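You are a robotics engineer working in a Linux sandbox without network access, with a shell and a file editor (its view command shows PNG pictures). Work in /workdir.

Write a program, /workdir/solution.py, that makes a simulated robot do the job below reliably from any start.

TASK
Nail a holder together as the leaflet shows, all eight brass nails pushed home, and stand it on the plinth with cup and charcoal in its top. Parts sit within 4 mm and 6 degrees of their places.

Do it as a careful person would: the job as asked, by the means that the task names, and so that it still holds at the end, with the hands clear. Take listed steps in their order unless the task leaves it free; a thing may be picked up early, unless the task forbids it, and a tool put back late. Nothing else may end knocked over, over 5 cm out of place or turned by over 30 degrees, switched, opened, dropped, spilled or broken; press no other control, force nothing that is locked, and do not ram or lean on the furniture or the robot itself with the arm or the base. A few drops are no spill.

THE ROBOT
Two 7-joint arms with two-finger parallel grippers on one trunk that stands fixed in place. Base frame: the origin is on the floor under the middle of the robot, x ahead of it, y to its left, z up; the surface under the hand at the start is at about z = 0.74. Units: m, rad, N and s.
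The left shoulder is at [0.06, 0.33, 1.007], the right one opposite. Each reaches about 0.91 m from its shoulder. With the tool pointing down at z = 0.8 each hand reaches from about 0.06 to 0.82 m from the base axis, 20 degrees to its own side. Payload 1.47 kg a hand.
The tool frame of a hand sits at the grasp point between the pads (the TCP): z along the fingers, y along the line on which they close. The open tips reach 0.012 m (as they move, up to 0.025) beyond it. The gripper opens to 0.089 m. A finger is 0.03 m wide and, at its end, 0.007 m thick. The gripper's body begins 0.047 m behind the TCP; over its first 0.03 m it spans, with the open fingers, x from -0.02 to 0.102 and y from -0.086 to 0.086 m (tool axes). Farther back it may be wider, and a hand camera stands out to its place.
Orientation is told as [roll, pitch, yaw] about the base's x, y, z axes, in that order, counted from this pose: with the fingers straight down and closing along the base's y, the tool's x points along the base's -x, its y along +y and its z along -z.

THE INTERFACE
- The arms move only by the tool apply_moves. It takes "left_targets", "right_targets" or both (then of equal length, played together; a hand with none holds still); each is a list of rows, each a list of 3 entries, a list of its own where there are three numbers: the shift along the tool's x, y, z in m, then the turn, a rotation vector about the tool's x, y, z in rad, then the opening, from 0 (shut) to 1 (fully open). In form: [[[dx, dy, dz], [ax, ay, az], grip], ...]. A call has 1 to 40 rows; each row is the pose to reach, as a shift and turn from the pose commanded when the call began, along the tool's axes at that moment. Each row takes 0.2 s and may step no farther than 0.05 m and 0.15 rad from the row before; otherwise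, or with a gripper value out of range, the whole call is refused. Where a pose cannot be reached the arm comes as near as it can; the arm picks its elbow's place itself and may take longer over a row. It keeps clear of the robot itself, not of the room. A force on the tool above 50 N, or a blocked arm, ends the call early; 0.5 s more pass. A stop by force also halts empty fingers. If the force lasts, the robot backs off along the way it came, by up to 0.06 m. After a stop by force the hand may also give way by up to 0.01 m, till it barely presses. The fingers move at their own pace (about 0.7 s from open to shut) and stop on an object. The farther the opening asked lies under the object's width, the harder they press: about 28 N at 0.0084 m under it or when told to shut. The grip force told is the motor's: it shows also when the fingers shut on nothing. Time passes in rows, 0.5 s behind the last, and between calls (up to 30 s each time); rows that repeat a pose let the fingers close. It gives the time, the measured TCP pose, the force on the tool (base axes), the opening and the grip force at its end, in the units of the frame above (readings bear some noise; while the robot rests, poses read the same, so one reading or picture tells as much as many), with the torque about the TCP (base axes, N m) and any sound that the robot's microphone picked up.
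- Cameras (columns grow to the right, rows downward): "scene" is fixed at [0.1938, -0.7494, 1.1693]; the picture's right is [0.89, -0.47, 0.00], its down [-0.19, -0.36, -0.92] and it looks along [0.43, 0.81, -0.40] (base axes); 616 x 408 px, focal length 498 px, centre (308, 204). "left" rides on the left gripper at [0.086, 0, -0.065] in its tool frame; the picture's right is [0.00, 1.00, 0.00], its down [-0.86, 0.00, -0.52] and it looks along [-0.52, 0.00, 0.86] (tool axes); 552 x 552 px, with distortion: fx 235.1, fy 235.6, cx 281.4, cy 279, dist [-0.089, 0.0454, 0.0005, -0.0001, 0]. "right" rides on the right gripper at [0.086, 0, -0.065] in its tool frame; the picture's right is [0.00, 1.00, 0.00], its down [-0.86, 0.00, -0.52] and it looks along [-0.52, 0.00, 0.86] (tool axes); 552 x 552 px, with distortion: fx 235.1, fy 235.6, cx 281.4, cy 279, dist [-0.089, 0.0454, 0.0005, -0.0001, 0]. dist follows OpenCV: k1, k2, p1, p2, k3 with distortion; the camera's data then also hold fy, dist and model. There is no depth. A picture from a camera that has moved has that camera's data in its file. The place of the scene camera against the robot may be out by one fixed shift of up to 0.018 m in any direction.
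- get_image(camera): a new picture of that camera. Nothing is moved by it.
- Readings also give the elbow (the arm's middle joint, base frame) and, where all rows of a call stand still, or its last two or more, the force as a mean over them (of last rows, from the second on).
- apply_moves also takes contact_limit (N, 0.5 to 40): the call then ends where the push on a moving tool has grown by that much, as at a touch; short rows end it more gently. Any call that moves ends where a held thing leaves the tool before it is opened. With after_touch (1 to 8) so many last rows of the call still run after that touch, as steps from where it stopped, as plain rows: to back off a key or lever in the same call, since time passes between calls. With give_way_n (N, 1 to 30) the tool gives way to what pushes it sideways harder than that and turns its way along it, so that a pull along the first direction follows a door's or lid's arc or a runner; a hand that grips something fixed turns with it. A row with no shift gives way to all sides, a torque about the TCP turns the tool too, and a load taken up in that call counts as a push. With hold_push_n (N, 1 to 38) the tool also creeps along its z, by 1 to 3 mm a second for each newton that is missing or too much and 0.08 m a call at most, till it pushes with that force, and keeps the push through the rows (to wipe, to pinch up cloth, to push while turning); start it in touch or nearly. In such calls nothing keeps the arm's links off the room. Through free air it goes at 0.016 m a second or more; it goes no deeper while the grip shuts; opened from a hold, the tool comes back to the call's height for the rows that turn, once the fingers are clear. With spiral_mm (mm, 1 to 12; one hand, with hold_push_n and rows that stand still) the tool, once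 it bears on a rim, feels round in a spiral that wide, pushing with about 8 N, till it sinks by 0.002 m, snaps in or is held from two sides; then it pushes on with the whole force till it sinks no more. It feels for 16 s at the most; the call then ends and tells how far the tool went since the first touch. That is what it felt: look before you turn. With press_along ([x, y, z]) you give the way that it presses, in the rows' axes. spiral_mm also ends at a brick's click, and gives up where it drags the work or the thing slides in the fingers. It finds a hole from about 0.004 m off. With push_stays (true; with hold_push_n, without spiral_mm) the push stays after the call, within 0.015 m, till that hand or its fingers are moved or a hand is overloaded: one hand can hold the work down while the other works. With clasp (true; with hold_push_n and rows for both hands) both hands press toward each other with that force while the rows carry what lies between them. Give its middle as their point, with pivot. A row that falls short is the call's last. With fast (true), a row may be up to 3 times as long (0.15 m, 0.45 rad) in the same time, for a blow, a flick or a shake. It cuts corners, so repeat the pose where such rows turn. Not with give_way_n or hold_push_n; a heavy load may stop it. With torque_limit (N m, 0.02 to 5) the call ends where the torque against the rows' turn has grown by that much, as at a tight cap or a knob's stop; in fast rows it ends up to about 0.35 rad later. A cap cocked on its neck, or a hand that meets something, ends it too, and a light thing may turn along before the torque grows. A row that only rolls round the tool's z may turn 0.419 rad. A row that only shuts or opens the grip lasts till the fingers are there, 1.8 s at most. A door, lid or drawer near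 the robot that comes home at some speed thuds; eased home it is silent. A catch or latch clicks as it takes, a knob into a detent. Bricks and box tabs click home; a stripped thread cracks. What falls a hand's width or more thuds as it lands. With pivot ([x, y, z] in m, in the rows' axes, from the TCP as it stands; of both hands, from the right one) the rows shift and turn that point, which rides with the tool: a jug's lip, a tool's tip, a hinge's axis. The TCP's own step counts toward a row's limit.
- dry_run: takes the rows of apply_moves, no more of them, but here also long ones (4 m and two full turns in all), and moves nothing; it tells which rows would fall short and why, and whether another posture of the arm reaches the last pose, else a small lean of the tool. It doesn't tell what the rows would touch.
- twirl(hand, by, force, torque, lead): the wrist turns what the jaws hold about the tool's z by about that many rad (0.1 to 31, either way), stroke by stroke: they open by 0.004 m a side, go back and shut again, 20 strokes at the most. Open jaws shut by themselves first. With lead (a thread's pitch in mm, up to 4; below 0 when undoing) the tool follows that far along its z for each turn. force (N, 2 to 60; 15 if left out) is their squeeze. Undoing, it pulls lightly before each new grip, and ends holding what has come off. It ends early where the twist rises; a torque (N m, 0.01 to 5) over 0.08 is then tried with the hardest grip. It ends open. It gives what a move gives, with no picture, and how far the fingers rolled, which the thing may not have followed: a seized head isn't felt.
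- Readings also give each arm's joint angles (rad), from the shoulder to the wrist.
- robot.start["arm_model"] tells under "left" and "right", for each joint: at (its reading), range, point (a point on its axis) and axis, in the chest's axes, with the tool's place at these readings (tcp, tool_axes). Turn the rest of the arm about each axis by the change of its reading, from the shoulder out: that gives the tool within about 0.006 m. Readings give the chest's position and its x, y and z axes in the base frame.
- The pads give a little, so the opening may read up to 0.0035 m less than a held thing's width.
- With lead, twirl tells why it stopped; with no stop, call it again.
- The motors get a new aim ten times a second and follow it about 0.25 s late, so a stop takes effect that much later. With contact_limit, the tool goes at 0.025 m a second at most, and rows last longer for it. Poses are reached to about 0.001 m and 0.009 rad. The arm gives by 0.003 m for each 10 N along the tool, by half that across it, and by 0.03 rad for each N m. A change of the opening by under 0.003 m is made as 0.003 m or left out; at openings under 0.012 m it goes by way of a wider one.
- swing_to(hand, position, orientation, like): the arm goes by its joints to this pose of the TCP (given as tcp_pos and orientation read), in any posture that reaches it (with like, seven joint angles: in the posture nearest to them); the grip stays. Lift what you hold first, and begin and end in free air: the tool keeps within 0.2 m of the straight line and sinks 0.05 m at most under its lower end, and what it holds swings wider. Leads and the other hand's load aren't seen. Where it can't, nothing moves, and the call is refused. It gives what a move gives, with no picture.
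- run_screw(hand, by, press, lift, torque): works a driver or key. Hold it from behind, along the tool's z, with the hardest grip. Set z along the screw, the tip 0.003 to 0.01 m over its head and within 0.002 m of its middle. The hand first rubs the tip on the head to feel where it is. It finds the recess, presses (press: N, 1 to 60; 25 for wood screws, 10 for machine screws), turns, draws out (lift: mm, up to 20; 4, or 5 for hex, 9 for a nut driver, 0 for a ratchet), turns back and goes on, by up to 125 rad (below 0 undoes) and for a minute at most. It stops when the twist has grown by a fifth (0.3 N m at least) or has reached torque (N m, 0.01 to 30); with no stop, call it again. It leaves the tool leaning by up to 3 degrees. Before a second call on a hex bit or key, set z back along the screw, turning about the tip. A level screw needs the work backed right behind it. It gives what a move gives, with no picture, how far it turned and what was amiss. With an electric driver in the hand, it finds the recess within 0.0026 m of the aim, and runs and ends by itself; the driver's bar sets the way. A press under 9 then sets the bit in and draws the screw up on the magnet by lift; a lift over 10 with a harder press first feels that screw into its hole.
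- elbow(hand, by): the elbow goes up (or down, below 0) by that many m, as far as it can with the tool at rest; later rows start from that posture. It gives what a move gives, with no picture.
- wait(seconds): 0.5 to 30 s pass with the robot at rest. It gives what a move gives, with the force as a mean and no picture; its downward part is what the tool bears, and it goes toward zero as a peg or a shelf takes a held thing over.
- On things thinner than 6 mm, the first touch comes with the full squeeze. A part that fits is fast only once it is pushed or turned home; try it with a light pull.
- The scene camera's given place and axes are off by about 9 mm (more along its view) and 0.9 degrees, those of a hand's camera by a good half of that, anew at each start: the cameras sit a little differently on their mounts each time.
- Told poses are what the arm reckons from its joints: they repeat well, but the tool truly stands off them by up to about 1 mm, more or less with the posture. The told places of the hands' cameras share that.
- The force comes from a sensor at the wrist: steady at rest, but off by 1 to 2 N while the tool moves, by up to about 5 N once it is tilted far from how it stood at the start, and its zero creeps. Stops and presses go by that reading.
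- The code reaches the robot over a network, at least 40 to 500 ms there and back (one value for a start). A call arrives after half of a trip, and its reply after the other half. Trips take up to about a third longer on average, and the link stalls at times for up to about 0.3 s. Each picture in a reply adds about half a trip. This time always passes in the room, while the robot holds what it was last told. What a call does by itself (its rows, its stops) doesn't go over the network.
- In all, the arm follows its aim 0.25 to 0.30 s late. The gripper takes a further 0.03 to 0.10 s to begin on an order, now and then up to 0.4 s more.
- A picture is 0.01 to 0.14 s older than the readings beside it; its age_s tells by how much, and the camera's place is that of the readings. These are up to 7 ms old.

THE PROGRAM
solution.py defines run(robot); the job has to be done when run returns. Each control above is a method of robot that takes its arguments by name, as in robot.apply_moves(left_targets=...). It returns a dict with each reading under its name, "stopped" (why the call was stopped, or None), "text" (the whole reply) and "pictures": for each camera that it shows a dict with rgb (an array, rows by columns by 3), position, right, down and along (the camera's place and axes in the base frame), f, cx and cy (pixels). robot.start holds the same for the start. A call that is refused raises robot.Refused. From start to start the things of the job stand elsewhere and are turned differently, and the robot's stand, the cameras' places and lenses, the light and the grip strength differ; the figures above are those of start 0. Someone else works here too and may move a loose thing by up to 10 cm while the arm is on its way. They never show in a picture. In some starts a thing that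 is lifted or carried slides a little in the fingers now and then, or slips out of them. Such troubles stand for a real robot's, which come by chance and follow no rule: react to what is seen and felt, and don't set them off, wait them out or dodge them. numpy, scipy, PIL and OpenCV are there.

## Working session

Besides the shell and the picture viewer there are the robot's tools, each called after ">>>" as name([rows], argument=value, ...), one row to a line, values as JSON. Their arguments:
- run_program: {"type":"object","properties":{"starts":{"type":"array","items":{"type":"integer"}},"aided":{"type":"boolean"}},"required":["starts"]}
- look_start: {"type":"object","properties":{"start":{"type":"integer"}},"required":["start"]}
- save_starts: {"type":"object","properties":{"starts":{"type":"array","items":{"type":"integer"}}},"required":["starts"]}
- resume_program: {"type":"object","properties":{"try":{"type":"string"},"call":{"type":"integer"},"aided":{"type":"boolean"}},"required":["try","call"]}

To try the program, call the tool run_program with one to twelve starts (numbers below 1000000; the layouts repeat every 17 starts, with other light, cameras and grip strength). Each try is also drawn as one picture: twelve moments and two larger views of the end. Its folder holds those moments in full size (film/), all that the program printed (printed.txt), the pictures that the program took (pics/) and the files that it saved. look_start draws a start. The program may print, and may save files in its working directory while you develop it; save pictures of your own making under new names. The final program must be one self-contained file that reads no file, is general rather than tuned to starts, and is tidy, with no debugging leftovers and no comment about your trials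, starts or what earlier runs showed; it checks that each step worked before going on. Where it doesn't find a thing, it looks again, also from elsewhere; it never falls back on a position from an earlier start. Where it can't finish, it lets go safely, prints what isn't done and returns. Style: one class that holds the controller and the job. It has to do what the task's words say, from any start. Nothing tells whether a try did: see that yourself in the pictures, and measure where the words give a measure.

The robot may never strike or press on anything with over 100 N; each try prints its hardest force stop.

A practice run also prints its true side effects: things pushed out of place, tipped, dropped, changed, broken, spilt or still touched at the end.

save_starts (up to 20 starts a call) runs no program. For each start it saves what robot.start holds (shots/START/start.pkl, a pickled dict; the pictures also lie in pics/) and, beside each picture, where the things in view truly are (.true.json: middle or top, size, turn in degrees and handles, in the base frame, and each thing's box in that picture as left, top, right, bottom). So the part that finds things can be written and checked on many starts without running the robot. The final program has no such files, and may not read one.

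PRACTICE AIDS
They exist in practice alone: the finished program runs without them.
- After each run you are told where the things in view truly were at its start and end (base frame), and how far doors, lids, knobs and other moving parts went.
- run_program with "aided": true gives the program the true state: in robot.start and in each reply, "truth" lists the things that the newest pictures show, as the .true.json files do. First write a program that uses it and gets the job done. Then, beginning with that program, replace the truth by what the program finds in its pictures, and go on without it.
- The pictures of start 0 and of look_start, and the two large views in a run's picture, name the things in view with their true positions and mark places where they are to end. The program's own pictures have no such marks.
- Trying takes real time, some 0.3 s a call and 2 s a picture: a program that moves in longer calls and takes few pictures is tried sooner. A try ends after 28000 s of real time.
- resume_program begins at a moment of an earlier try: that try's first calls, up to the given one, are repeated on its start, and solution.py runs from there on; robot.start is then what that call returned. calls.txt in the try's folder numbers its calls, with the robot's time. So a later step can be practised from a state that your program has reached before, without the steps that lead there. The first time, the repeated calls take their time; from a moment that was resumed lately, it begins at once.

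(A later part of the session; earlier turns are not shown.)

```bash
cd /workdir && cat src/e_ways.py src/f_job.py
```

```text
# Ways to hold the things. A grip has the tool's pose in the thing's frame, the width held with its play,
# and the openings to come and to leave with.

def grips_at(frame, width, opening, leans=(0,), cost=0.0, strain=3.0, play=None, release=None):
    """Grips whose finger tips go as deep as a frame's origin, along its z, and close along its y."""
    grips = []
    for lean, half_turn in itertools.product(np.array(leans) * DEG, (0, np.pi)):
        back = (11 * abs(np.sin(lean)) - 4 * (1 - np.cos(lean))) * MM
        tool = frame @ shift(z=-back) @ turn(y=lean) @ turn(z=half_turn) @ shift(z=-tip_reach(width * MM))
        grips.append(SimpleNamespace(tool=tool, width=width * MM, play=(play or 0.6 + width / 16) * MM,
                                     opening=min(opening * MM, WIDE_OPEN), release=min((release or opening) * MM, WIDE_OPEN),
                                     cost=cost + strain * abs(lean)))
    return grips


def both_ways(*angles):
    return [0] + [side * angle for angle in angles for side in (-1, 1)]


def edge_grips(place, depth):
    """On the faces of a side panel, over its upper edge."""
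    return [grip for x in (0, -20, -35) for grip in
            grips_at(place @ at_mm(x, 0, half_depth(x) - depth) @ DOWN, THICK, 24, both_ways(10, 20, 30), -x / 25)]


def face_panel_grips():
    return grips_at(at_mm(-24, 0, 1.2 - THICK / 2) @ DOWN, 2 * half_width(-9), 89, both_ways(5, 10), strain=12)


def body_grips(place):
    """Across the holder, from over a keyhole panel."""
    return grips_at(place @ at_mm(-26, 0, half_depth(-26) + THICK - 26) @ DOWN, 2 * half_width(-11), 89, both_ways(10, 20, 30))


def rim_grips():
    """On a wall of the holder, from its wide end."""
    walls = SIDE_PLACES + [side @ FACE_PLACE @ ON_EDGE for side in (np.eye(4), OVER)]
    return [grip for wall in walls for grip in grips_at(wall @ at_mm(40) @ turn(y=-90 * DEG), THICK, 22, both_ways(10, 20, 30))]


def cup_grips():
    return (grips_at(at_mm(z=34) @ DOWN, 71, 86, both_ways(8, 16), 1) +
            grips_at(at_mm(z=32) @ turn(z=90 * DEG) @ DOWN, 84, 89, both_ways(8, 16)))


def grips_round(spans, beyond):
    """From all sides on each (frame, width), closing along the frame's y, with the tips so many mm beyond its origin."""
    return [grip for (frame, width), angle in itertools.product(spans, np.arange(16) * np.pi / 8)
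            for grip in grips_at(frame @ turn(y=angle) @ at_mm(z=beyond), width, width + 13, cost=3 + 30 * abs(frame[0, 3]))]


def panel_grips(half, xs, place=np.eye(4)):
    """All round a panel that lies in the x-z plane of its place: on its faces, and across it at each x."""
    faces = [at_mm(x, 0, side * (half(x) - 10)) for x in (-50, -15, 15, 50) for side in (-1, 1)] + [at_mm(-55), at_mm(55)]
    return (grips_round([(place @ frame, THICK) for frame in faces], 8) +
            grips_round([(place @ at_mm(x) @ ON_EDGE, 2 * half(x + 12)) for x in xs], 2.6))


def tube_grips(depth):
    """All round the trough or the holder: across its width, and across its depth, which is so much more than a side panel's."""
    return grips_round([(at_mm(-26, 0, z), 2 * half_width(-13)) for z in (-18, 18)] +
                       [(at_mm(x, y, THICK - depth / 2) @ ON_EDGE, 2 * half_depth(x + 13) + depth) for x in (-25, 10) for y in (-32, 32)], 10)


def nail_grips():
    """On the shank of a lying nail with the head standing out, and on the head from behind."""
    grips = []
    for roll in np.array(both_ways(5, 10)) * DEG:
        frame = turn(z=roll) @ at_mm(3.7 - 11 * abs(roll), 0, 22.5) @ turn(y=90 * DEG)
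        grips += grips_at(frame, 2, 8, (-5, 0, 5, 10), 8 * abs(roll), 6)
    for lean in both_ways(8, 16, 24):
        grips += grips_at(turn(z=90 * DEG) @ at_mm(z=4.5 + 11 * abs(np.sin(lean * DEG))), 9, 16, [lean], strain=6)
    return grips


def rough_grip(pose, points, numbers):
    """A grip from above on whatever comes between the fingers of a thing that has these points.

    The numbers are the tips' x and y from the thing, their height over the table, yaw, lean, roll, and the opening to spare.
    """
    x, y, height, yaw, lean, roll, spare = numbers
    tips, opening = shift(*pose[:2, 3] + (x, y)) @ turn(z=yaw) @ turn(roll, lean) @ DOWN, 0
    for _ in range(3):
        tips[2, 3] = TABLE_TOP + max(height, 0.8 * MM) + 11 * MM * abs(tips[2, 0]) + (opening / 2 + 7 * MM) * abs(tips[2, 1])
        local = carry(inverse(tips) @ pose, points)
        between, firm = (local[(abs(local[:, 0]) < (15.5 - 2 * rim) * MM) & (local[:, 2] < -rim * MM)] for rim in (-1, 2.5))
        if not len(firm):
            return None
        low, high = between[:, 1].min(), between[:, 1].max()
        tips, opening = tips @ shift(y=(low + high) / 2), high - low + max(spare, 4 * MM)
    across = between[between[:, 1] > high - 0.5 * MM].mean(0) - between[between[:, 1] < low + 0.5 * MM].mean(0)
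    cost = (3 + 6 * np.arccos(unit(across)[1]) ** 2 + 2 * np.log1p((high - low - np.ptp(firm[:, 1])) / MM)
            + 30 * norm(tips[:2, 3] - pose[:2, 3]) + 5 * max(opening - WIDE_OPEN, 0) / MM)
    grip = grips_at(inverse(pose) @ tips, (high - low) / MM, opening / MM, cost=cost)[0]
    grip.width, grip.play = opening / 2, opening / 2 - MM
    return grip


def kind_of(shape, rest=np.eye(4), period=360, flips=False, grips=(), more=()):
    """A kind of thing: how it rests, after how many degrees it looks the same, whether it does so when turned over,
    its usual grips, and more for when these won't do."""
    twins = [turn(z=yaw * DEG) @ side for yaw in range(0, 180, period) for side in (np.eye(4), OVER)[:1 + flips]]
    return SimpleNamespace(shape=shape, rest=rest, yaws=np.arange(0, period, 4) * DEG, twins=twins, grips=list(grips), all_grips=[*grips, *more])


KINDS = {
    "leaflet": kind_of(LEAFLET),
    "nail block": kind_of(NAIL_BLOCK, period=180),
    "plinth": kind_of(PLINTH, period=180),
    "cup": kind_of(CUP, period=180, grips=cup_grips(), more=grips_round([(at_mm(z=26), 70), (at_mm(z=14) @ turn(z=90 * DEG), 53)], 7)),
    "charcoal": kind_of(CHARCOAL, CHARCOAL_REST, 20, True, grips_at(DOWN, 33, 44, both_ways(8), release=36),
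                        grips_round([(np.eye(4), 33), (at_mm(10) @ ON_EDGE, 16)], 3)),
    "side panel": kind_of(SIDE_PANEL, SIDE_REST, 360, True, edge_grips(np.eye(4), 19), panel_grips(half_depth, (-45, 0, 45))),
    "keyhole panel": kind_of(FACE_PANEL, FACE_REST, 360, True, face_panel_grips(), panel_grips(half_width, (-55, -18), ON_EDGE)),
    "nail": kind_of(NAIL, grips=nail_grips()),
    "trough": kind_of(TROUGH, grips=body_grips(np.eye(4)) + [g for place in SIDE_PLACES for g in edge_grips(place @ OVER, 25)],
                      more=tube_grips(THICK)),
    "holder": kind_of(HOLDER, grips=body_grips(np.eye(4)) + body_grips(OVER) + rim_grips(), more=tube_grips(2 * THICK)),
}

# How far a fit may move a pose along and about the base axes, or for a held thing the tool's axes.
LYING = [0.01, 0.01, 0.001, 0.002, 0.002, 0.1]
LOOSE = [0.01, 0.01, 0.01, 0.1, 0.1, 0.1]
PINCHED = [0.01, 0.001, 0.01, 0.005, 0.15, 0.02]
SPANNED = [0.01, 0.002, 0.01, 0.005, 0.15, 0.1]
SLIGHT = [0.003, 0.003, 0.003, 0.003, 0.003, 0.006]
SEATED = [0.002, 0.002, 0.002, 0.02, 0.02, 0.02]

# The first looks over the table: hand, place from the jig's middle, distance and yaw.
SURVEY = [(RIGHT, -0.1, -0.33, 0.25, 0), (RIGHT, 0.11, -0.36, 0.25, 180), (RIGHT, 0, -0.3, 0.25, 90),
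          (LEFT, -0.1, 0.02, 0.26, 0), (LEFT, 0, 0, 0.25, 90), (LEFT, -0.04, 0.04, 0.25, 180), (LEFT, 0, 0.05, 0.25, 270),
          (LEFT, -0.04, 0.3, 0.27, 270), (LEFT, -0.04, 0.33, 0.29, 180),
          (RIGHT, -0.04, -0.15, 0.25, 90), (RIGHT, -0.11, -0.08, 0.25, 180), (RIGHT, -0.11, -0.12, 0.25, 290)]


TRIES = 8
AIR = 25 * MM


class Trouble(Exception):
    """A step didn't work."""


def thing(name, shape, pose):
    return SimpleNamespace(name=name, shape=shape, pose=pose, size=norm(shape.corners).max(), lost=False,
                           kind=KINDS.get(name.rstrip(" 0123456789")))


def hand_at(pose, width):
    return thing("hand", whole_hand(int(round(width / MM))), pose)


def solids_of(items):
    return [planes for item in items for planes in solids_at(item.shape, item.pose)]


def gaps(points, items):
    """How far points are from the things, up to 0.15 m."""
    out = np.full(points.shape[:-1], 0.15)
    for item in items:
        near = norm(points - item.pose[:3, 3]) < item.size + 0.15
        if near.any():
            out[near] = np.minimum(out[near], gap_to(carry(inverse(item.pose), points[near]), item.shape.solids))
    return out


def clearance(poses, width, items, load=None):
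    """The room to spare between the things and a hand with its load, at each of the poses."""
    points, room = hand_probes(int(round(width / MM)))
    if load:
        outline = np.vstack([load.shape.corners, edge_samples(load.shape, 15 * MM).points])
        points, room = np.vstack([points, carry(load.pose, outline)]), np.r_[room, np.zeros(len(outline))]
    return (gaps(np.array([carry(pose, points) for pose in poses]), items) - room).min(1)


def squeeze(room):
    """The cost of having little room."""
    return np.interp(room / MM, (-100, 0, 1.5, 5), (200, 7, 2, 0))


def apart(a, b):
    """The distance and the angle between two poses."""
    return norm(a[:3, 3] - b[:3, 3]), norm(rotvec(inverse(a) @ b))


def close(a, b, distance, angle):
    return np.less(apart(a, b), (distance, angle)).all()


class Job:
    """The controller of the two arms, and the job that they do."""

    def __init__(self, robot):
        self.robot = robot
        self.readings = dict(robot.start)
        chest = shift(*self.readings["chest position"])
        chest[:3, :3] = Rotation.from_matrix(np.transpose(self.readings["chest axes"])).as_matrix()
        self.arm = {hand: arm_from(self.readings["arm_model"][hand], chest) for hand in OTHER}
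        self.aim = {hand: self.measured(hand) for hand in OTHER}
        self.opening = {hand: WIDE_OPEN for hand in OTHER}
        self.mounts = {hand: [] for hand in OTHER}
        self.correction = {hand: None for hand in OTHER}
        self.load = {hand: None for hand in OTHER}
        self.things = {}
        self.nails_seen, self.nails_left, self.standing = 0, 2 * len(HOLES), None
        self.chance, self.variety = np.random.default_rng(0), 0
        self.note("table", box((-2000, 2000), (-2000, 2000), (-500, 0)), shift(z=TABLE_TOP))

    # Readings

    def measured(self, hand):
        pose = np.eye(4)
        pose[:3, :3] = Rotation.from_euler("xyz", self.readings[hand + "_orientation"]).as_matrix()
        return placed(pose @ DOWN, self.readings[hand + "_tcp_pos"])

    def joints(self, hand):
        return np.array(self.readings[hand + "_joint angles"])

    def width(self, hand):
        return self.readings[hand + "_width"]

    def force(self, hand):
        return np.array(self.readings[hand + "_force"])

    # What is where

    def note(self, name, shape, pose):
        self.things[name] = thing(name, shape, pose)
        return self.things[name]

    def others(self, *names):
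        return [item for name, item in self.things.items() if name not in names and not item.lost]

    def loose_nails(self):
        return [item for item in self.others() if item.shape is NAIL]

    def bulk(self, hand, pose=None):
        """A hand, its load and its arm as things, where they are or at another pose."""
        posture = self.joints(hand) if pose is None else self.plan(hand, [pose])[1]
        pose, load = self.aim[hand] if pose is None else pose, self.load[hand]
        items = [hand_at(pose, self.width(hand))] + ([thing(load.name, load.shape, pose @ load.pose)] if load else [])
        if posture is not None:
            _, (elbow,), (wrist,) = forward(self.arm[hand], posture)
            items += [thing("arm", LIMB, placed(turn_between([0, 0, 1], unit(elbow - end)), end)) for end in (wrist, self.arm[hand].point[0])]
        return items

    def room(self, hand, poses, width=None):
        """The room round a hand and its load at each pose. The other arm counts as thicker than it is."""
        width, load = width or self.width(hand), self.load[hand]
        return np.minimum(clearance(poses, width, self.others(), load), clearance(poses, width, self.bulk(OTHER[hand]), load) - 15 * MM)

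    # Planning

    def cheapest(self, options, judge):
        """Of (cost, option) pairs, the best option once the judge's cost is added. After trouble, chance has a say."""
        best, least = None, np.inf
        costs = np.array([cost for cost, _ in options]) + self.chance.uniform(0, self.variety, len(options))
        for i in np.argsort(costs):
            if costs[i] + 0.15 >= least:
                break
            cost = costs[i] + judge(options[i][1])
            if cost < least:
                best, least = options[i][1], cost
        return best

    def awkwardness(self, hand, postures):
        """A cost of postures: near joint limits, stretched, twisted, with a low elbow or with the arm near something."""
        arm = self.arm[hand]
        _, elbow, wrist = forward(arm, postures)
        spare = np.minimum(postures - arm.range[:, 0], arm.range[:, 1] - postures)
        stretch = norm(wrist - arm.point[0])
        room = gaps(np.stack([elbow * part + wrist * (1 - part) for part in (0, 0.4, 1)], 1), self.others()).min(1)
        cost = (12 * (np.maximum(0.5 - spare, 0) ** 2).sum(1) + 0.3 * postures[:, 2] ** 2 + 0.25 * postures[:, 4] ** 2
                + 40 * np.maximum(stretch - longest(arm) + 0.03, 0) + 60 * np.maximum(0.37 - stretch, 0) ** 2
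                + 1.5 * np.maximum(-postures[:, 5], 0) + 10 * np.maximum(arm.point[0, 2] + 0.08 - elbow[:, 2], 0))
        return np.where((spare.min(1) > 0.1) & (stretch < longest(arm) - 4 * MM) & (stretch > 0.19) & (room > 0.065), cost, np.inf)

    def plan(self, hand, poses, near=None, haste=0.03):
        """The cost of going through poses that lie close together, and the posture to begin with."""
        later, later_cost = None, None
        for pose in poses[::-1]:
            postures = postures_for(self.arm[hand], pose, 360)
            cost = self.awkwardness(hand, postures) if len(postures) else np.zeros(0)
            postures, cost = postures[cost < np.inf], cost[cost < np.inf] / len(poses)
            if not len(postures):
                return np.inf, None
            if later is not None:
                jump = cdist(postures, later, "sqeuclidean")
                cost = cost + np.where(jump < 2.5, 0.5 * jump + later_cost, np.inf).min(1)
            later, later_cost = postures, cost
        later_cost = later_cost + haste * ((later - (self.joints(hand) if near is None else near)) ** 2).sum(1)
        return later_cost.min(), later[later_cost.argmin()]

    def swing_is_clear(self, hand, needed, start, end):
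        parts = np.linspace(0, 1, 7 + int(8 * abs(end - start).max()))
        poses, elbows, wrists = forward(self.arm[hand], start + parts[:, None] * (end - start))
        path, forearm = poses[:, :3, 3], np.linspace(wrists, elbows, 4)
        return (cdist(path, np.linspace(path[0], path[-1])).min(1).max() < 0.19 and path[:, 2].min() > path[[0, -1], 2].min() - 0.045
                and gaps(forearm, self.others() + self.bulk(OTHER[hand])).min() > 0.06 and self.room(hand, poses).min() > needed)

    def route(self, hand, goal):
        """The postures by way of which an arm gets to the goal, clear of everything."""
        arm, start = self.arm[hand], self.joints(hand)
        needed = min(AIR, *self.room(hand, forward(arm, [start, goal])[0])) - 6 * MM
        clear, middle = functools.partial(self.swing_is_clear, hand, needed), (start + goal) / 2

        def raised(posture, up, back):
            pose = forward(arm, posture)[0][0]
            cost, found = self.plan(hand, [shift(*(unit(arm.point[0, :2] - pose[:2, 3]) * back), up) @ pose], posture, 2)
            return found if cost < np.inf else posture

        def detours():
            yield []
            for ends in ([middle], [start], [goal], [start, goal], [start, middle, goal]):
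                for up, back in ((0.05, 0), (0.06, 0.04), (0.12, 0.04), (0.12, 0.12), (0.2, 0.1), (0.22, 0.22)):
                    yield [raised(posture, up, back) for posture in ends]
            for _ in range(150):
                yield [raised(posture, *self.chance.uniform((0.03, -0.05), (0.2, 0.15))) + self.chance.normal(0, scatter, 7)
                       for posture, scatter in ((start, 0.1), (middle, 0.35), (goal, 0.1))]

        for stops in detours():
            if stops:
                poses = forward(arm, stops)[0]
                if self.awkwardness(hand, np.array(stops)).max() > 12 or self.room(hand, poses).min() < AIR or poses[:, 0, 3].min() < 0.25:
                    continue
            if all(map(clear, [start] + stops, stops + [goal])):
                return stops
        raise Trouble(f"the {hand} arm finds no free way")

    def clear_of(self, hand, pose, wanted=AIR, least=0.0, opening=None):
        """The nearest pose with the room wanted that a straight way joins to a pose. The fingers may have another opening on that way."""
        if not least and self.room(hand, [pose])[0] > wanted:
            return pose
        up, back, home = np.array([0, 0, 1]), -pose[:3, 2], unit(self.arm[hand].point[0] - pose[:3, 3])
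        distances, options = np.arange(0, 0.2, 0.005), []
        for direction in (up, back) if least else (up, back, up + back, up + home, back + home, home, up + (0, SIDE[hand], 0)):
            poses = [shift(*unit(direction) * far) @ pose for far in distances]
            room = self.room(hand, poses)
            passage = self.room(hand, poses, opening) if opening else room
            loss = np.maximum.accumulate(np.minimum(np.maximum.accumulate(passage), 10 * MM) - passage).clip(0)
            cost = 20 * distances + (loss + (wanted + 3 * MM - room).clip(0) / 3 + (least - distances).clip(0)) / MM + 0.7 * bool(options)
            options.append((cost.min(), poses[cost.argmin()]))
        return min(options, key=lambda option: option[0] + 9 * (self.plan(hand, [option[1], pose])[0] == np.inf))[1]

    # Moving

    def swing(self, hand, pose, posture, splits=3):
        """Goes to a pose by the joints. A way that the robot refuses is gone in parts, the shortest ones by feel."""
        angles = Rotation.from_matrix((pose @ DOWN)[:3, :3]).as_euler("xyz")
        try:
            self.readings.update(self.robot.swing_to(hand=hand, position=pose[:3, 3].tolist(),
                                                     orientation=angles.tolist(), like=posture.tolist()))
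        except self.robot.Refused:
            self.log("refused", splits, pose @ DOWN, posture)  #dev
            middle = (self.joints(hand) + posture) / 2
            if splits:
                self.swing(hand, forward(self.arm[hand], middle)[0][0], middle, splits - 1)
                self.swing(hand, pose, posture, splits - 1)
            else:
                self.move(hand, pose, contact_limit=8)
        self.aim[hand] = pose
        self.trace("swing", hand)  #dev
        if self.readings["stopped"] or not close(self.measured(hand), pose, 5 * MM, 0.05):
            self.readings.update(self.robot.wait(seconds=1))
            self.aim[hand] = self.measured(hand)
            self.trace("wait", hand)  #dev
            self.check_holds()
            raise Trouble(f"the {hand} arm was stopped on its way")
        self.check_holds()

    def withdraw(self, hand):
        pose = self.clear_of(hand, self.aim[hand])
        if pose is not self.aim[hand]:
            self.move(hand, pose)

    def travel(self, hand, pose, *onward):
        """Takes a hand through free air to a pose, in a posture that also suits the poses onward."""
        if close(self.aim[hand], pose, 0.04, 0.02):
            room = self.room(hand, np.linspace(self.aim[hand], pose, 9))
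            if room.min() > room[[0, -1]].min() - MM:
                self.move(hand, pose)
                return
        self.withdraw(hand)
        gate = self.clear_of(hand, pose)
        cost, posture = self.plan(hand, [gate, pose, *onward])
        if cost == np.inf:
            raise Trouble(f"a pose is out of the {hand} arm's reach")
        for stop in self.route(hand, posture):
            self.swing(hand, forward(self.arm[hand], stop)[0][0], stop)
        self.swing(hand, gate, posture)
        if gate is not pose:
            self.move(hand, pose)

    def move(self, hand, pose, creep=0.0, step=1.2 * MM, **options):
        """Moves a hand straight to a pose, the last stretch in short steps. Tells whether nothing stopped it."""
        start = self.aim[hand]
        change = inverse(start) @ pose
        way, angle = change[:3, 3], rotvec(change)
        slow = min(1.0, creep / max(norm(way), 1e-6))
        brisk = int(np.ceil((1 - slow) * max(norm(angle) / 0.1, norm(way) / 0.02, 0.5)))
        parts = np.r_[np.linspace(0, 1 - slow, brisk + 1)[1:],
                      np.linspace(1 - slow, 1, min(int(np.ceil(slow * max(norm(way) / step, norm(angle) / 0.03, 0.5))), 40 - brisk) + 1)[1:]]
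        rows = [[(way * part).tolist(), (angle * part).tolist(), self.opening[hand] / WIDE_OPEN] for part in parts]
        self.readings.update(self.robot.apply_moves(**{hand + "_targets": rows}, **options))
        self.aim[hand] = pose
        self.trace("move", hand)  #dev
        arrived = not self.readings["stopped"] and close(self.measured(hand), pose, 15 * MM, 0.1)
        if not arrived:
            got = np.clip((inverse(start) @ self.measured(hand))[:3, 3] @ way / max(way @ way, 1e-12), 0, 1)
            on_line = start @ nudge(got * np.r_[way, angle])
            self.aim[hand] = on_line if close(on_line, self.measured(hand), 3 * MM, 0.03) else self.measured(hand)
        self.check_holds()
        return arrived

    def set_fingers(self, hand, width):
        width = float(np.clip(width, 0, WIDE_OPEN))
        if width != self.opening[hand]:
            self.opening[hand] = width
            self.move(hand, self.aim[hand])
        return self.width(hand)

    def check_holds(self):
        for hand, load in self.load.items():
            if load and self.width(hand) < self.opening[hand] + MM:
                self.load[hand] = None
                if not self.load[OTHER[hand]]:
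                    self.note(load.name, load.shape, self.aim[hand] @ load.pose).lost = True
                raise Trouble(f"the {load.name} slipped out of the {hand} hand")

    # Seeing

    def picture(self, hand):
        picture = self.robot.get_image(camera=hand)["pictures"][hand]
        self.mounts[hand].append(inverse(self.measured(hand)) @ told_camera(picture))
        mount = np.mean(self.mounts[hand], 0)
        mount[:3, :3] = Rotation.from_matrix(mount[:3, :3]).as_matrix()
        known = self.correction[hand] is not None
        view = make_view(picture, mount, self.correction[hand] if known else np.eye(4), self.width(hand), (2.5 if known else 8) * MM)
        view.partner = solids_of([hand_at(self.measured(OTHER[hand]), self.width(OTHER[hand]))])
        self.keep(hand, picture, view)  #dev
        return view

    def look(self, hand, point, distance, yaw):
        """Takes a picture of a point from above, with the hand turned as near to the yaw as it can be."""
        def fault(pose):
            ray = point - carry(pose, EYE)
            return 15 * abs(norm(ray) - distance) + norm((unit(ray) + (0, 0, 1)) * (1.4, 1.4, 5)) ** 2 + 12 * (1 - unit(ray) @ pose[:3, :3] @ SIGHT)

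        def judge(pose):
            if self.room(hand, [pose])[0] < 12 * MM:
                return np.inf
            return self.plan(hand, [pose])[0] + 3 * hidden(carry(pose, EYE), point + AROUND, screens).mean()

        screens = [planes for planes in solids_of(self.others()) if gap_to(point[None], [planes])[0] > 6 * MM]
        (x, y), options = unit(point[:2] - self.arm[hand].point[0, :2]), []
        for angle, lean, farther in itertools.product(np.arange(-180, 180, 30) * DEG, np.arange(0, 61, 12) * DEG, (0, 0.025, 0.05, 0.09, 0.16)):
            pose = turn(y * lean, -x * lean) @ turn(z=yaw + angle) @ DOWN
            pose = placed(pose, point - pose[:3, :3] @ (SIGHT * (distance + farther) + EYE))
            options.append((0.5 * lean + abs(angle) + fault(pose), pose))
        pose = self.cheapest(options, judge)
        if pose is None:
            raise Trouble(f"the {hand} hand can't look there")
        self.travel(hand, pose)
        return self.picture(hand)

    def make_way(self, hand, work):
        """Takes a hand to its own side of where its partner is going to work, unless it is there."""
        def in_the_way(pose, bulk):
            room = min(clearance([pose], self.width(hand), avoid, self.load[hand])[0], clearance(partner_poses, WIDE_OPEN, bulk).min())
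            return room < 0.08 or SIDE[hand] * (pose[1, 3] - work[1, 3]) < 0.05

        def judge(pose):
            free = self.room(hand, [pose])[0] > AIR and not in_the_way(pose, self.bulk(hand, pose))
            return self.plan(hand, [pose], haste=0.2)[0] if free else np.inf

        partner_poses = work, shift(z=0.08) @ work
        avoid = [item for pose in partner_poses for item in self.bulk(OTHER[hand], pose)]
        if in_the_way(self.aim[hand], self.bulk(hand)):
            places = (0.42, 0.17, 0.22), (0.42, 0.3, 0.22), (0.4, 0.45, 0.25), (0.33, 0.58, 0.27), (0.25, 0.72, 0.36)
            pose = self.cheapest([(4 * y, shift(x, SIDE[hand] * y, TABLE_TOP + z) @ turn(z=yaw * DEG) @ DOWN)
                                  for yaw in range(0, 360, 45) for x, y, z in places], judge)
            if pose is not None:
                self.travel(hand, pose)
```

```bash
cd /workdir && cat src/g_find.py src/h_handle.py
```

```text
    # Finding

    def find_jig(self):
        view = self.picture(LEFT)
        for point in ((0.55, 0.1), (0.65, 0.25), (0.45, -0.05), None):
            guess = search([view], JIG, shift(z=TABLE_TOP), (0.3, -0.3), (0.9, 0.45), np.arange(-30, 31, 2) * DEG, 1, 4 * MM)[0][1]
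            if jig_in(view, guess, 0.02, np.arange(-2, 3) * DEG)[1] > 0.45:
                return guess
            if point:
                view = self.look(LEFT, np.r_[point, TABLE_TOP], 0.42, 0)
        raise Trouble("the jig isn't to be seen")

    def survey(self):
        """Looks the table over, calibrates both cameras on the jig and finds the things."""
        jig = self.find_jig()
        self.note("jig", JIG, jig)
        self.note("borders", BORDERS, jig)
        self.note("unseen", union(box((-300, 400), (-600, 600), (0, 90)), moved(LEAFLET, shift(0.1))), jig)
        views = {LEFT: [], RIGHT: []}
        for hand, x, y, distance, yaw in SURVEY:
            views[hand].append(self.look(hand, carry(jig, [x, y, 0.02]), distance, yaw * DEG + 0.4 * self.variety))
        for hand in (RIGHT, LEFT):
            nearest = sorted(views[hand], key=lambda view: norm(view.camera[:2, 3] - jig[:2, 3]))[:4]
            jig, agreement, self.correction[hand] = calibrated(nearest, jig)
            self.log("calibrated", hand, agreement, jig, self.correction[hand])  #dev
            if agreement < 0.5:
                raise Trouble(f"the {hand} camera can't be calibrated on the jig")
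            for view in views[hand]:
                view.camera = view.told @ self.correction[hand]
                view.free = free_of_hand(view, 2.5 * MM)
        del self.things["unseen"]
        self.note("jig", JIG, jig)
        self.note("borders", BORDERS, jig)
        views = views[LEFT] + views[RIGHT]
        foot = search(views, LEAFLET, shift(z=TABLE_TOP), carry(jig, [0.05, -0.2, 0]), carry(jig, [0.25, 0.2, 0]),
                      heading(jig) + np.arange(-10, 11, 2) * DEG, 1, 5 * MM)[0][1]
        self.note("leaflet", LEAFLET, fit_pose(views, LEAFLET, foot, LYING, solids_at(JIG, jig))[0])
        for name in ("keyhole panel 1", "keyhole panel 2", "side panel 1", "side panel 2", "plinth", "nail block", "cup", "charcoal"):
            self.locate(name, views, *(jig[:2, 3] + TABLE))
        for name, (shape, panel) in STANDS.items():
            first, second = self.things[panel + " 1"].pose, self.things[panel + " 2"].pose
            self.note(name, shape, shift(*(first[:2, 3] + second[:2, 3]) / 2, TABLE_TOP) @ turn(z=heading(first)))
        self.locate_nails(views, *(jig[:2, 3] + TABLE))

    def locate(self, name, views, low, high):
        """Searches the views for a thing that rests in its usual way between two corners."""
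        kind, others, best = KINDS[name.rstrip(" 12")], self.others(name, *STANDS), 0.2
        for score, pose in search(views, kind.shape, shift(z=TABLE_TOP) @ kind.rest, low, high, kind.yaws, 10):
            if score * 0.95 > best:
                pose, agreement, _ = fit_pose(views, kind.shape, pose, LYING, solids_of(others), (4, 2, 1.5))
                core = carry(pose, 0.7 * kind.shape.corners + 0.3 * kind.shape.corners.mean(0))
                if score * agreement > best and gaps(core, others).min() > 0:
                    best = score * agreement
                    self.note(name, kind.shape, pose)
        self.log("located", name, best, self.things[name].pose if best > 0.2 else None)  #dev
        if best <= 0.2:
            raise Trouble(f"the {name} isn't to be seen")

    def nails_missing(self):
        return self.nails_left > len(self.loose_nails())

    def locate_nails(self, views, low, high):
        """Adds the nails that the views show between two corners to those that are known."""
        solids = solids_of(item for item in self.others("table") if item.shape is not NAIL)
        for plainness, spot in brass_spots(views, solids, low, high, TABLE_TOP + HEAD_RADIUS)[:12]:
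            if self.nails_missing() and plainness > 0.09 and gaps(spot[None], self.loose_nails())[0] > 3 * MM:
                pose, like = lying_nail(views, spot, solids)
                self.log("nail", plainness, like, pose)  #dev
                if like * plainness > 0.085:
                    self.nails_seen += 1
                    self.note(f"nail {self.nails_seen}", NAIL, pose)

    def looks_at(self, points, distance=0.25):
        """Views of as many of the points as a free hand can look at."""
        views = []
        for point in points:
            hand = min(OTHER, key=lambda hand: norm(point - self.arm[hand].point[0]) + bool(self.load[hand]))
            with contextlib.suppress(Trouble):
                self.make_way(OTHER[hand], shift(*point) @ shift(z=distance - 0.07) @ DOWN)
                self.set_fingers(hand, WIDE_OPEN)
                views.append(self.look(hand, point, distance, self.chance.uniform(0.5, 1.5) * np.pi))
        if not views:
            raise Trouble("no hand can look there")
        return views

    def lookouts(self, place=None):
        """Views with the corners of the area that they cover: first round a place, if given, then of the whole table."""
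        jig = self.things["jig"].pose
        if place is not None:
            middle = np.clip(place[:2], *(jig[:2, 3] + TABLE * 0.8))
            points = at_height(middle + np.array(circle(0.085, 5)) + self.chance.normal(0, 0.01, (5, 2)), TABLE_TOP + 0.02)
            yield self.looks_at(points), middle - 0.2, middle + 0.2
        points = carry(jig, [(x, y, 0.02) for y in np.linspace(-0.42, 0.38, 7) for x in (-0.15, 0, 0.17) if x <= 0 or abs(y) > 0.25])
        yield self.looks_at(points + self.chance.normal(0, 0.01, points.shape)), *(jig[:2, 3] + TABLE * 1.05)

    def find_nails(self, place=None):
        known = len(self.loose_nails())
        for views, low, high in self.lookouts(place):
            self.locate_nails(views, low, high)
            if len(self.loose_nails()) > known:
                return self.loose_nails()[known]
        raise Trouble("a nail isn't to be seen")

    def find_again(self, item):
        """Looks for a thing that has been moved or has fallen, and gives it as it now lies."""
        if item.shape is NAIL:
            del self.things[item.name]
            return self.find_nails(item.pose[:3, 3])
        item.lost, others = True, self.others(item.name)
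        for views, low, high in self.lookouts(item.pose[:3, 3]):
            resting = [pose for _, pose in search(views, item.shape, shift(z=TABLE_TOP) @ item.kind.rest, low, high, item.kind.yaws, 6)]
            fits = [weighed_fit(views, item.shape, pose, LYING, others, 1.05) for pose in [item.pose] + resting]
            fits += [weighed_fit(views, item.shape, pose, LOOSE, others, 1)
                     for pose in [item.pose] + search_fallen(views, item.shape, others, low, high, self.chance)]
            pose, merit = max(fits, key=lambda fit: fit[1])
            self.log("found", item.name, merit, pose, np.array([fit[1] for fit in fits]).round(2))  #dev
            if merit > 0.55 - 0.02 * self.variety:
                return self.note(item.name, item.shape, pose)
        raise Trouble(f"the {item.name} isn't to be seen")

    # Choosing hands and grips

    def ways(self, item, poses, grips, putting=False):
        """The ways in which a hand can hold a thing at any of the (cost, pose) pairs, the best first."""
        ways, others = [], self.others(item.name, "table")
        for grip in grips:
            tools, opening = [pose @ grip.tool for _, pose in poses], grip.release if putting else grip.opening
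            possible = clearance(tools, opening, [self.things["table"]]) > -MM
            if not possible.any() or clearance([grip.tool], opening, [thing("", item.shape, np.eye(4))])[0] < -MM:
                continue
            for (cost, pose), tool, room in itertools.compress(zip(poses, tools, clearance(tools, opening, others)), possible):
                for hand in OTHER if room > 0 else ():
                    crossing = 7 * max(-SIDE[hand] * tool[1, 3] - 0.05, 0)
                    total = cost + grip.cost + squeeze(room) + crossing + self.plan(hand, [shift(z=0.07) @ tool, tool], haste=0)[0]
                    if total < np.inf:
                        ways.append(SimpleNamespace(cost=total, hand=hand, grip=grip, pose=pose))
        return sorted(ways, key=lambda way: way.cost)

    def rough_grips(self, item):
        """Grips that only serve to shift a thing, bred to fit in where it lies."""
        def fault(numbers):
            grip = rough_grip(item.pose, points, numbers)
            if grip is None:
                return np.inf
            tool = item.pose @ grip.tool
            beyond = min(overreach(arm, tool) for arm in self.arm.values()) + 0.02
            room = min(clearance([tool], grip.opening, near)[0], clearance([tool], grip.opening, [item])[0] * 3)
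            return grip.cost + norm(numbers[4:6]) + squeeze(room) + 100 * max(beyond, 0)

        near = [other for other in self.others(item.name, "table") if gaps(item.pose[None, :3, 3], [other])[0] < 0.14 or other.size > 0.1]
        points = edge_samples(item.shape, item.size / 30).points
        scale = np.array([item.size, item.size, item.size, 3, 0.7, 0.3, item.size / 4])
        kept = sorted(self.chance.uniform(-1, 1, (1500, 7)) * scale + np.eye(7)[2] * (item.pose[2, 3] - TABLE_TOP), key=fault)[:40]
        for step in (0.2, 0.15, 0.12, 0.1, 0.08, 0.06, 0.04):
            kept = [min([numbers, *(numbers + self.chance.normal(0, step, (12, 7)) * scale.clip(max=1))], key=fault) for numbers in kept]
        return [rough_grip(item.pose, points, numbers) for numbers in sorted(kept, key=fault)[:16] if fault(numbers) < 5 + 50 * item.size + self.variety]

    def choose(self, item, targets, grips, passing=4, twins=None):
        """The best way to pick a thing up and the way to hold it at a target: the same grip, or two that allow a handover."""
        def judge(pair):
            pick, put = pair
            giver = hand_at(pick.grip.tool, pick.grip.opening)
            return 0 if pick.hand == put.hand or clearance([put.grip.tool], put.grip.opening, [giver])[0] > MM else np.inf

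        picks = [SimpleNamespace(cost=0, hand=hand, grip=item.grip) for hand in OTHER if self.load[hand] is item]
        grips = grips + [pick.grip for pick in picks]
        picks = picks or self.ways(item, [(0, item.pose @ twin) for twin in item.kind.twins[:twins]], grips)
        puts = self.ways(item, targets, grips, True) if picks else []
        return self.cheapest([(pick.cost + put.cost + (0 if pick.hand == put.hand else passing), (pick, put))
                              for pick in picks for put in puts if pick.hand != put.hand or pick.grip is put.grip], judge)

    def meeting(self, giver, grip, first):
        """Where a hand best holds out its load for its partner to come by way of a first pose and take it with a grip."""
        taker, load, jig = OTHER[giver], self.load[giver], self.things["jig"].pose
        relative = load.pose @ grip.tool
        across = unit(relative[:3, 2] - [0, 0, 1]) * SIDE[giver]
        upright = placed(np.eye(4), -carry(relative, [0, 0, 0.02]))
        upright = turn_between(across, [0, 1, 0]) @ upright
        options = []
        for x, y, z, yaw, roll, pitch in itertools.product((-0.14, -0.06, -0.22), (-0.08, 0.02), (0.1, 0.16, 0.22, 0.28),
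                                                           both_ways(25), both_ways(25), range(0, 360, 30)):
            pose = shift(jig[0, 3] + x, y, TABLE_TOP + z) @ turn(z=yaw * DEG) @ turn(x=roll * DEG) @ turn(y=pitch * DEG) @ upright
            pointing = pose[:3, 2] + (pose @ relative)[:3, 2]
            options.append((6 * abs(x + 0.12) + 5 * z + (abs(yaw) + abs(roll)) / 60 + norm(pointing) - pointing @ [0.4, 0, -0.9], pose))

        def judge(pose):
            taking = [pose @ load.pose @ first, pose @ relative]
            if min(clearance([pose], load.width, self.others(), load)[0], clearance(taking, grip.opening, self.others()).min()) < 0.04:
                return np.inf
            return self.plan(giver, [pose, pose @ shift(z=-0.07)], haste=0.01)[0] + self.plan(taker, taking, haste=0.01)[0] - 1

        pose = self.cheapest(options, judge)
        if pose is None:
            raise Trouble(f"the hands can't meet to pass the {load.name}")
        return pose
```

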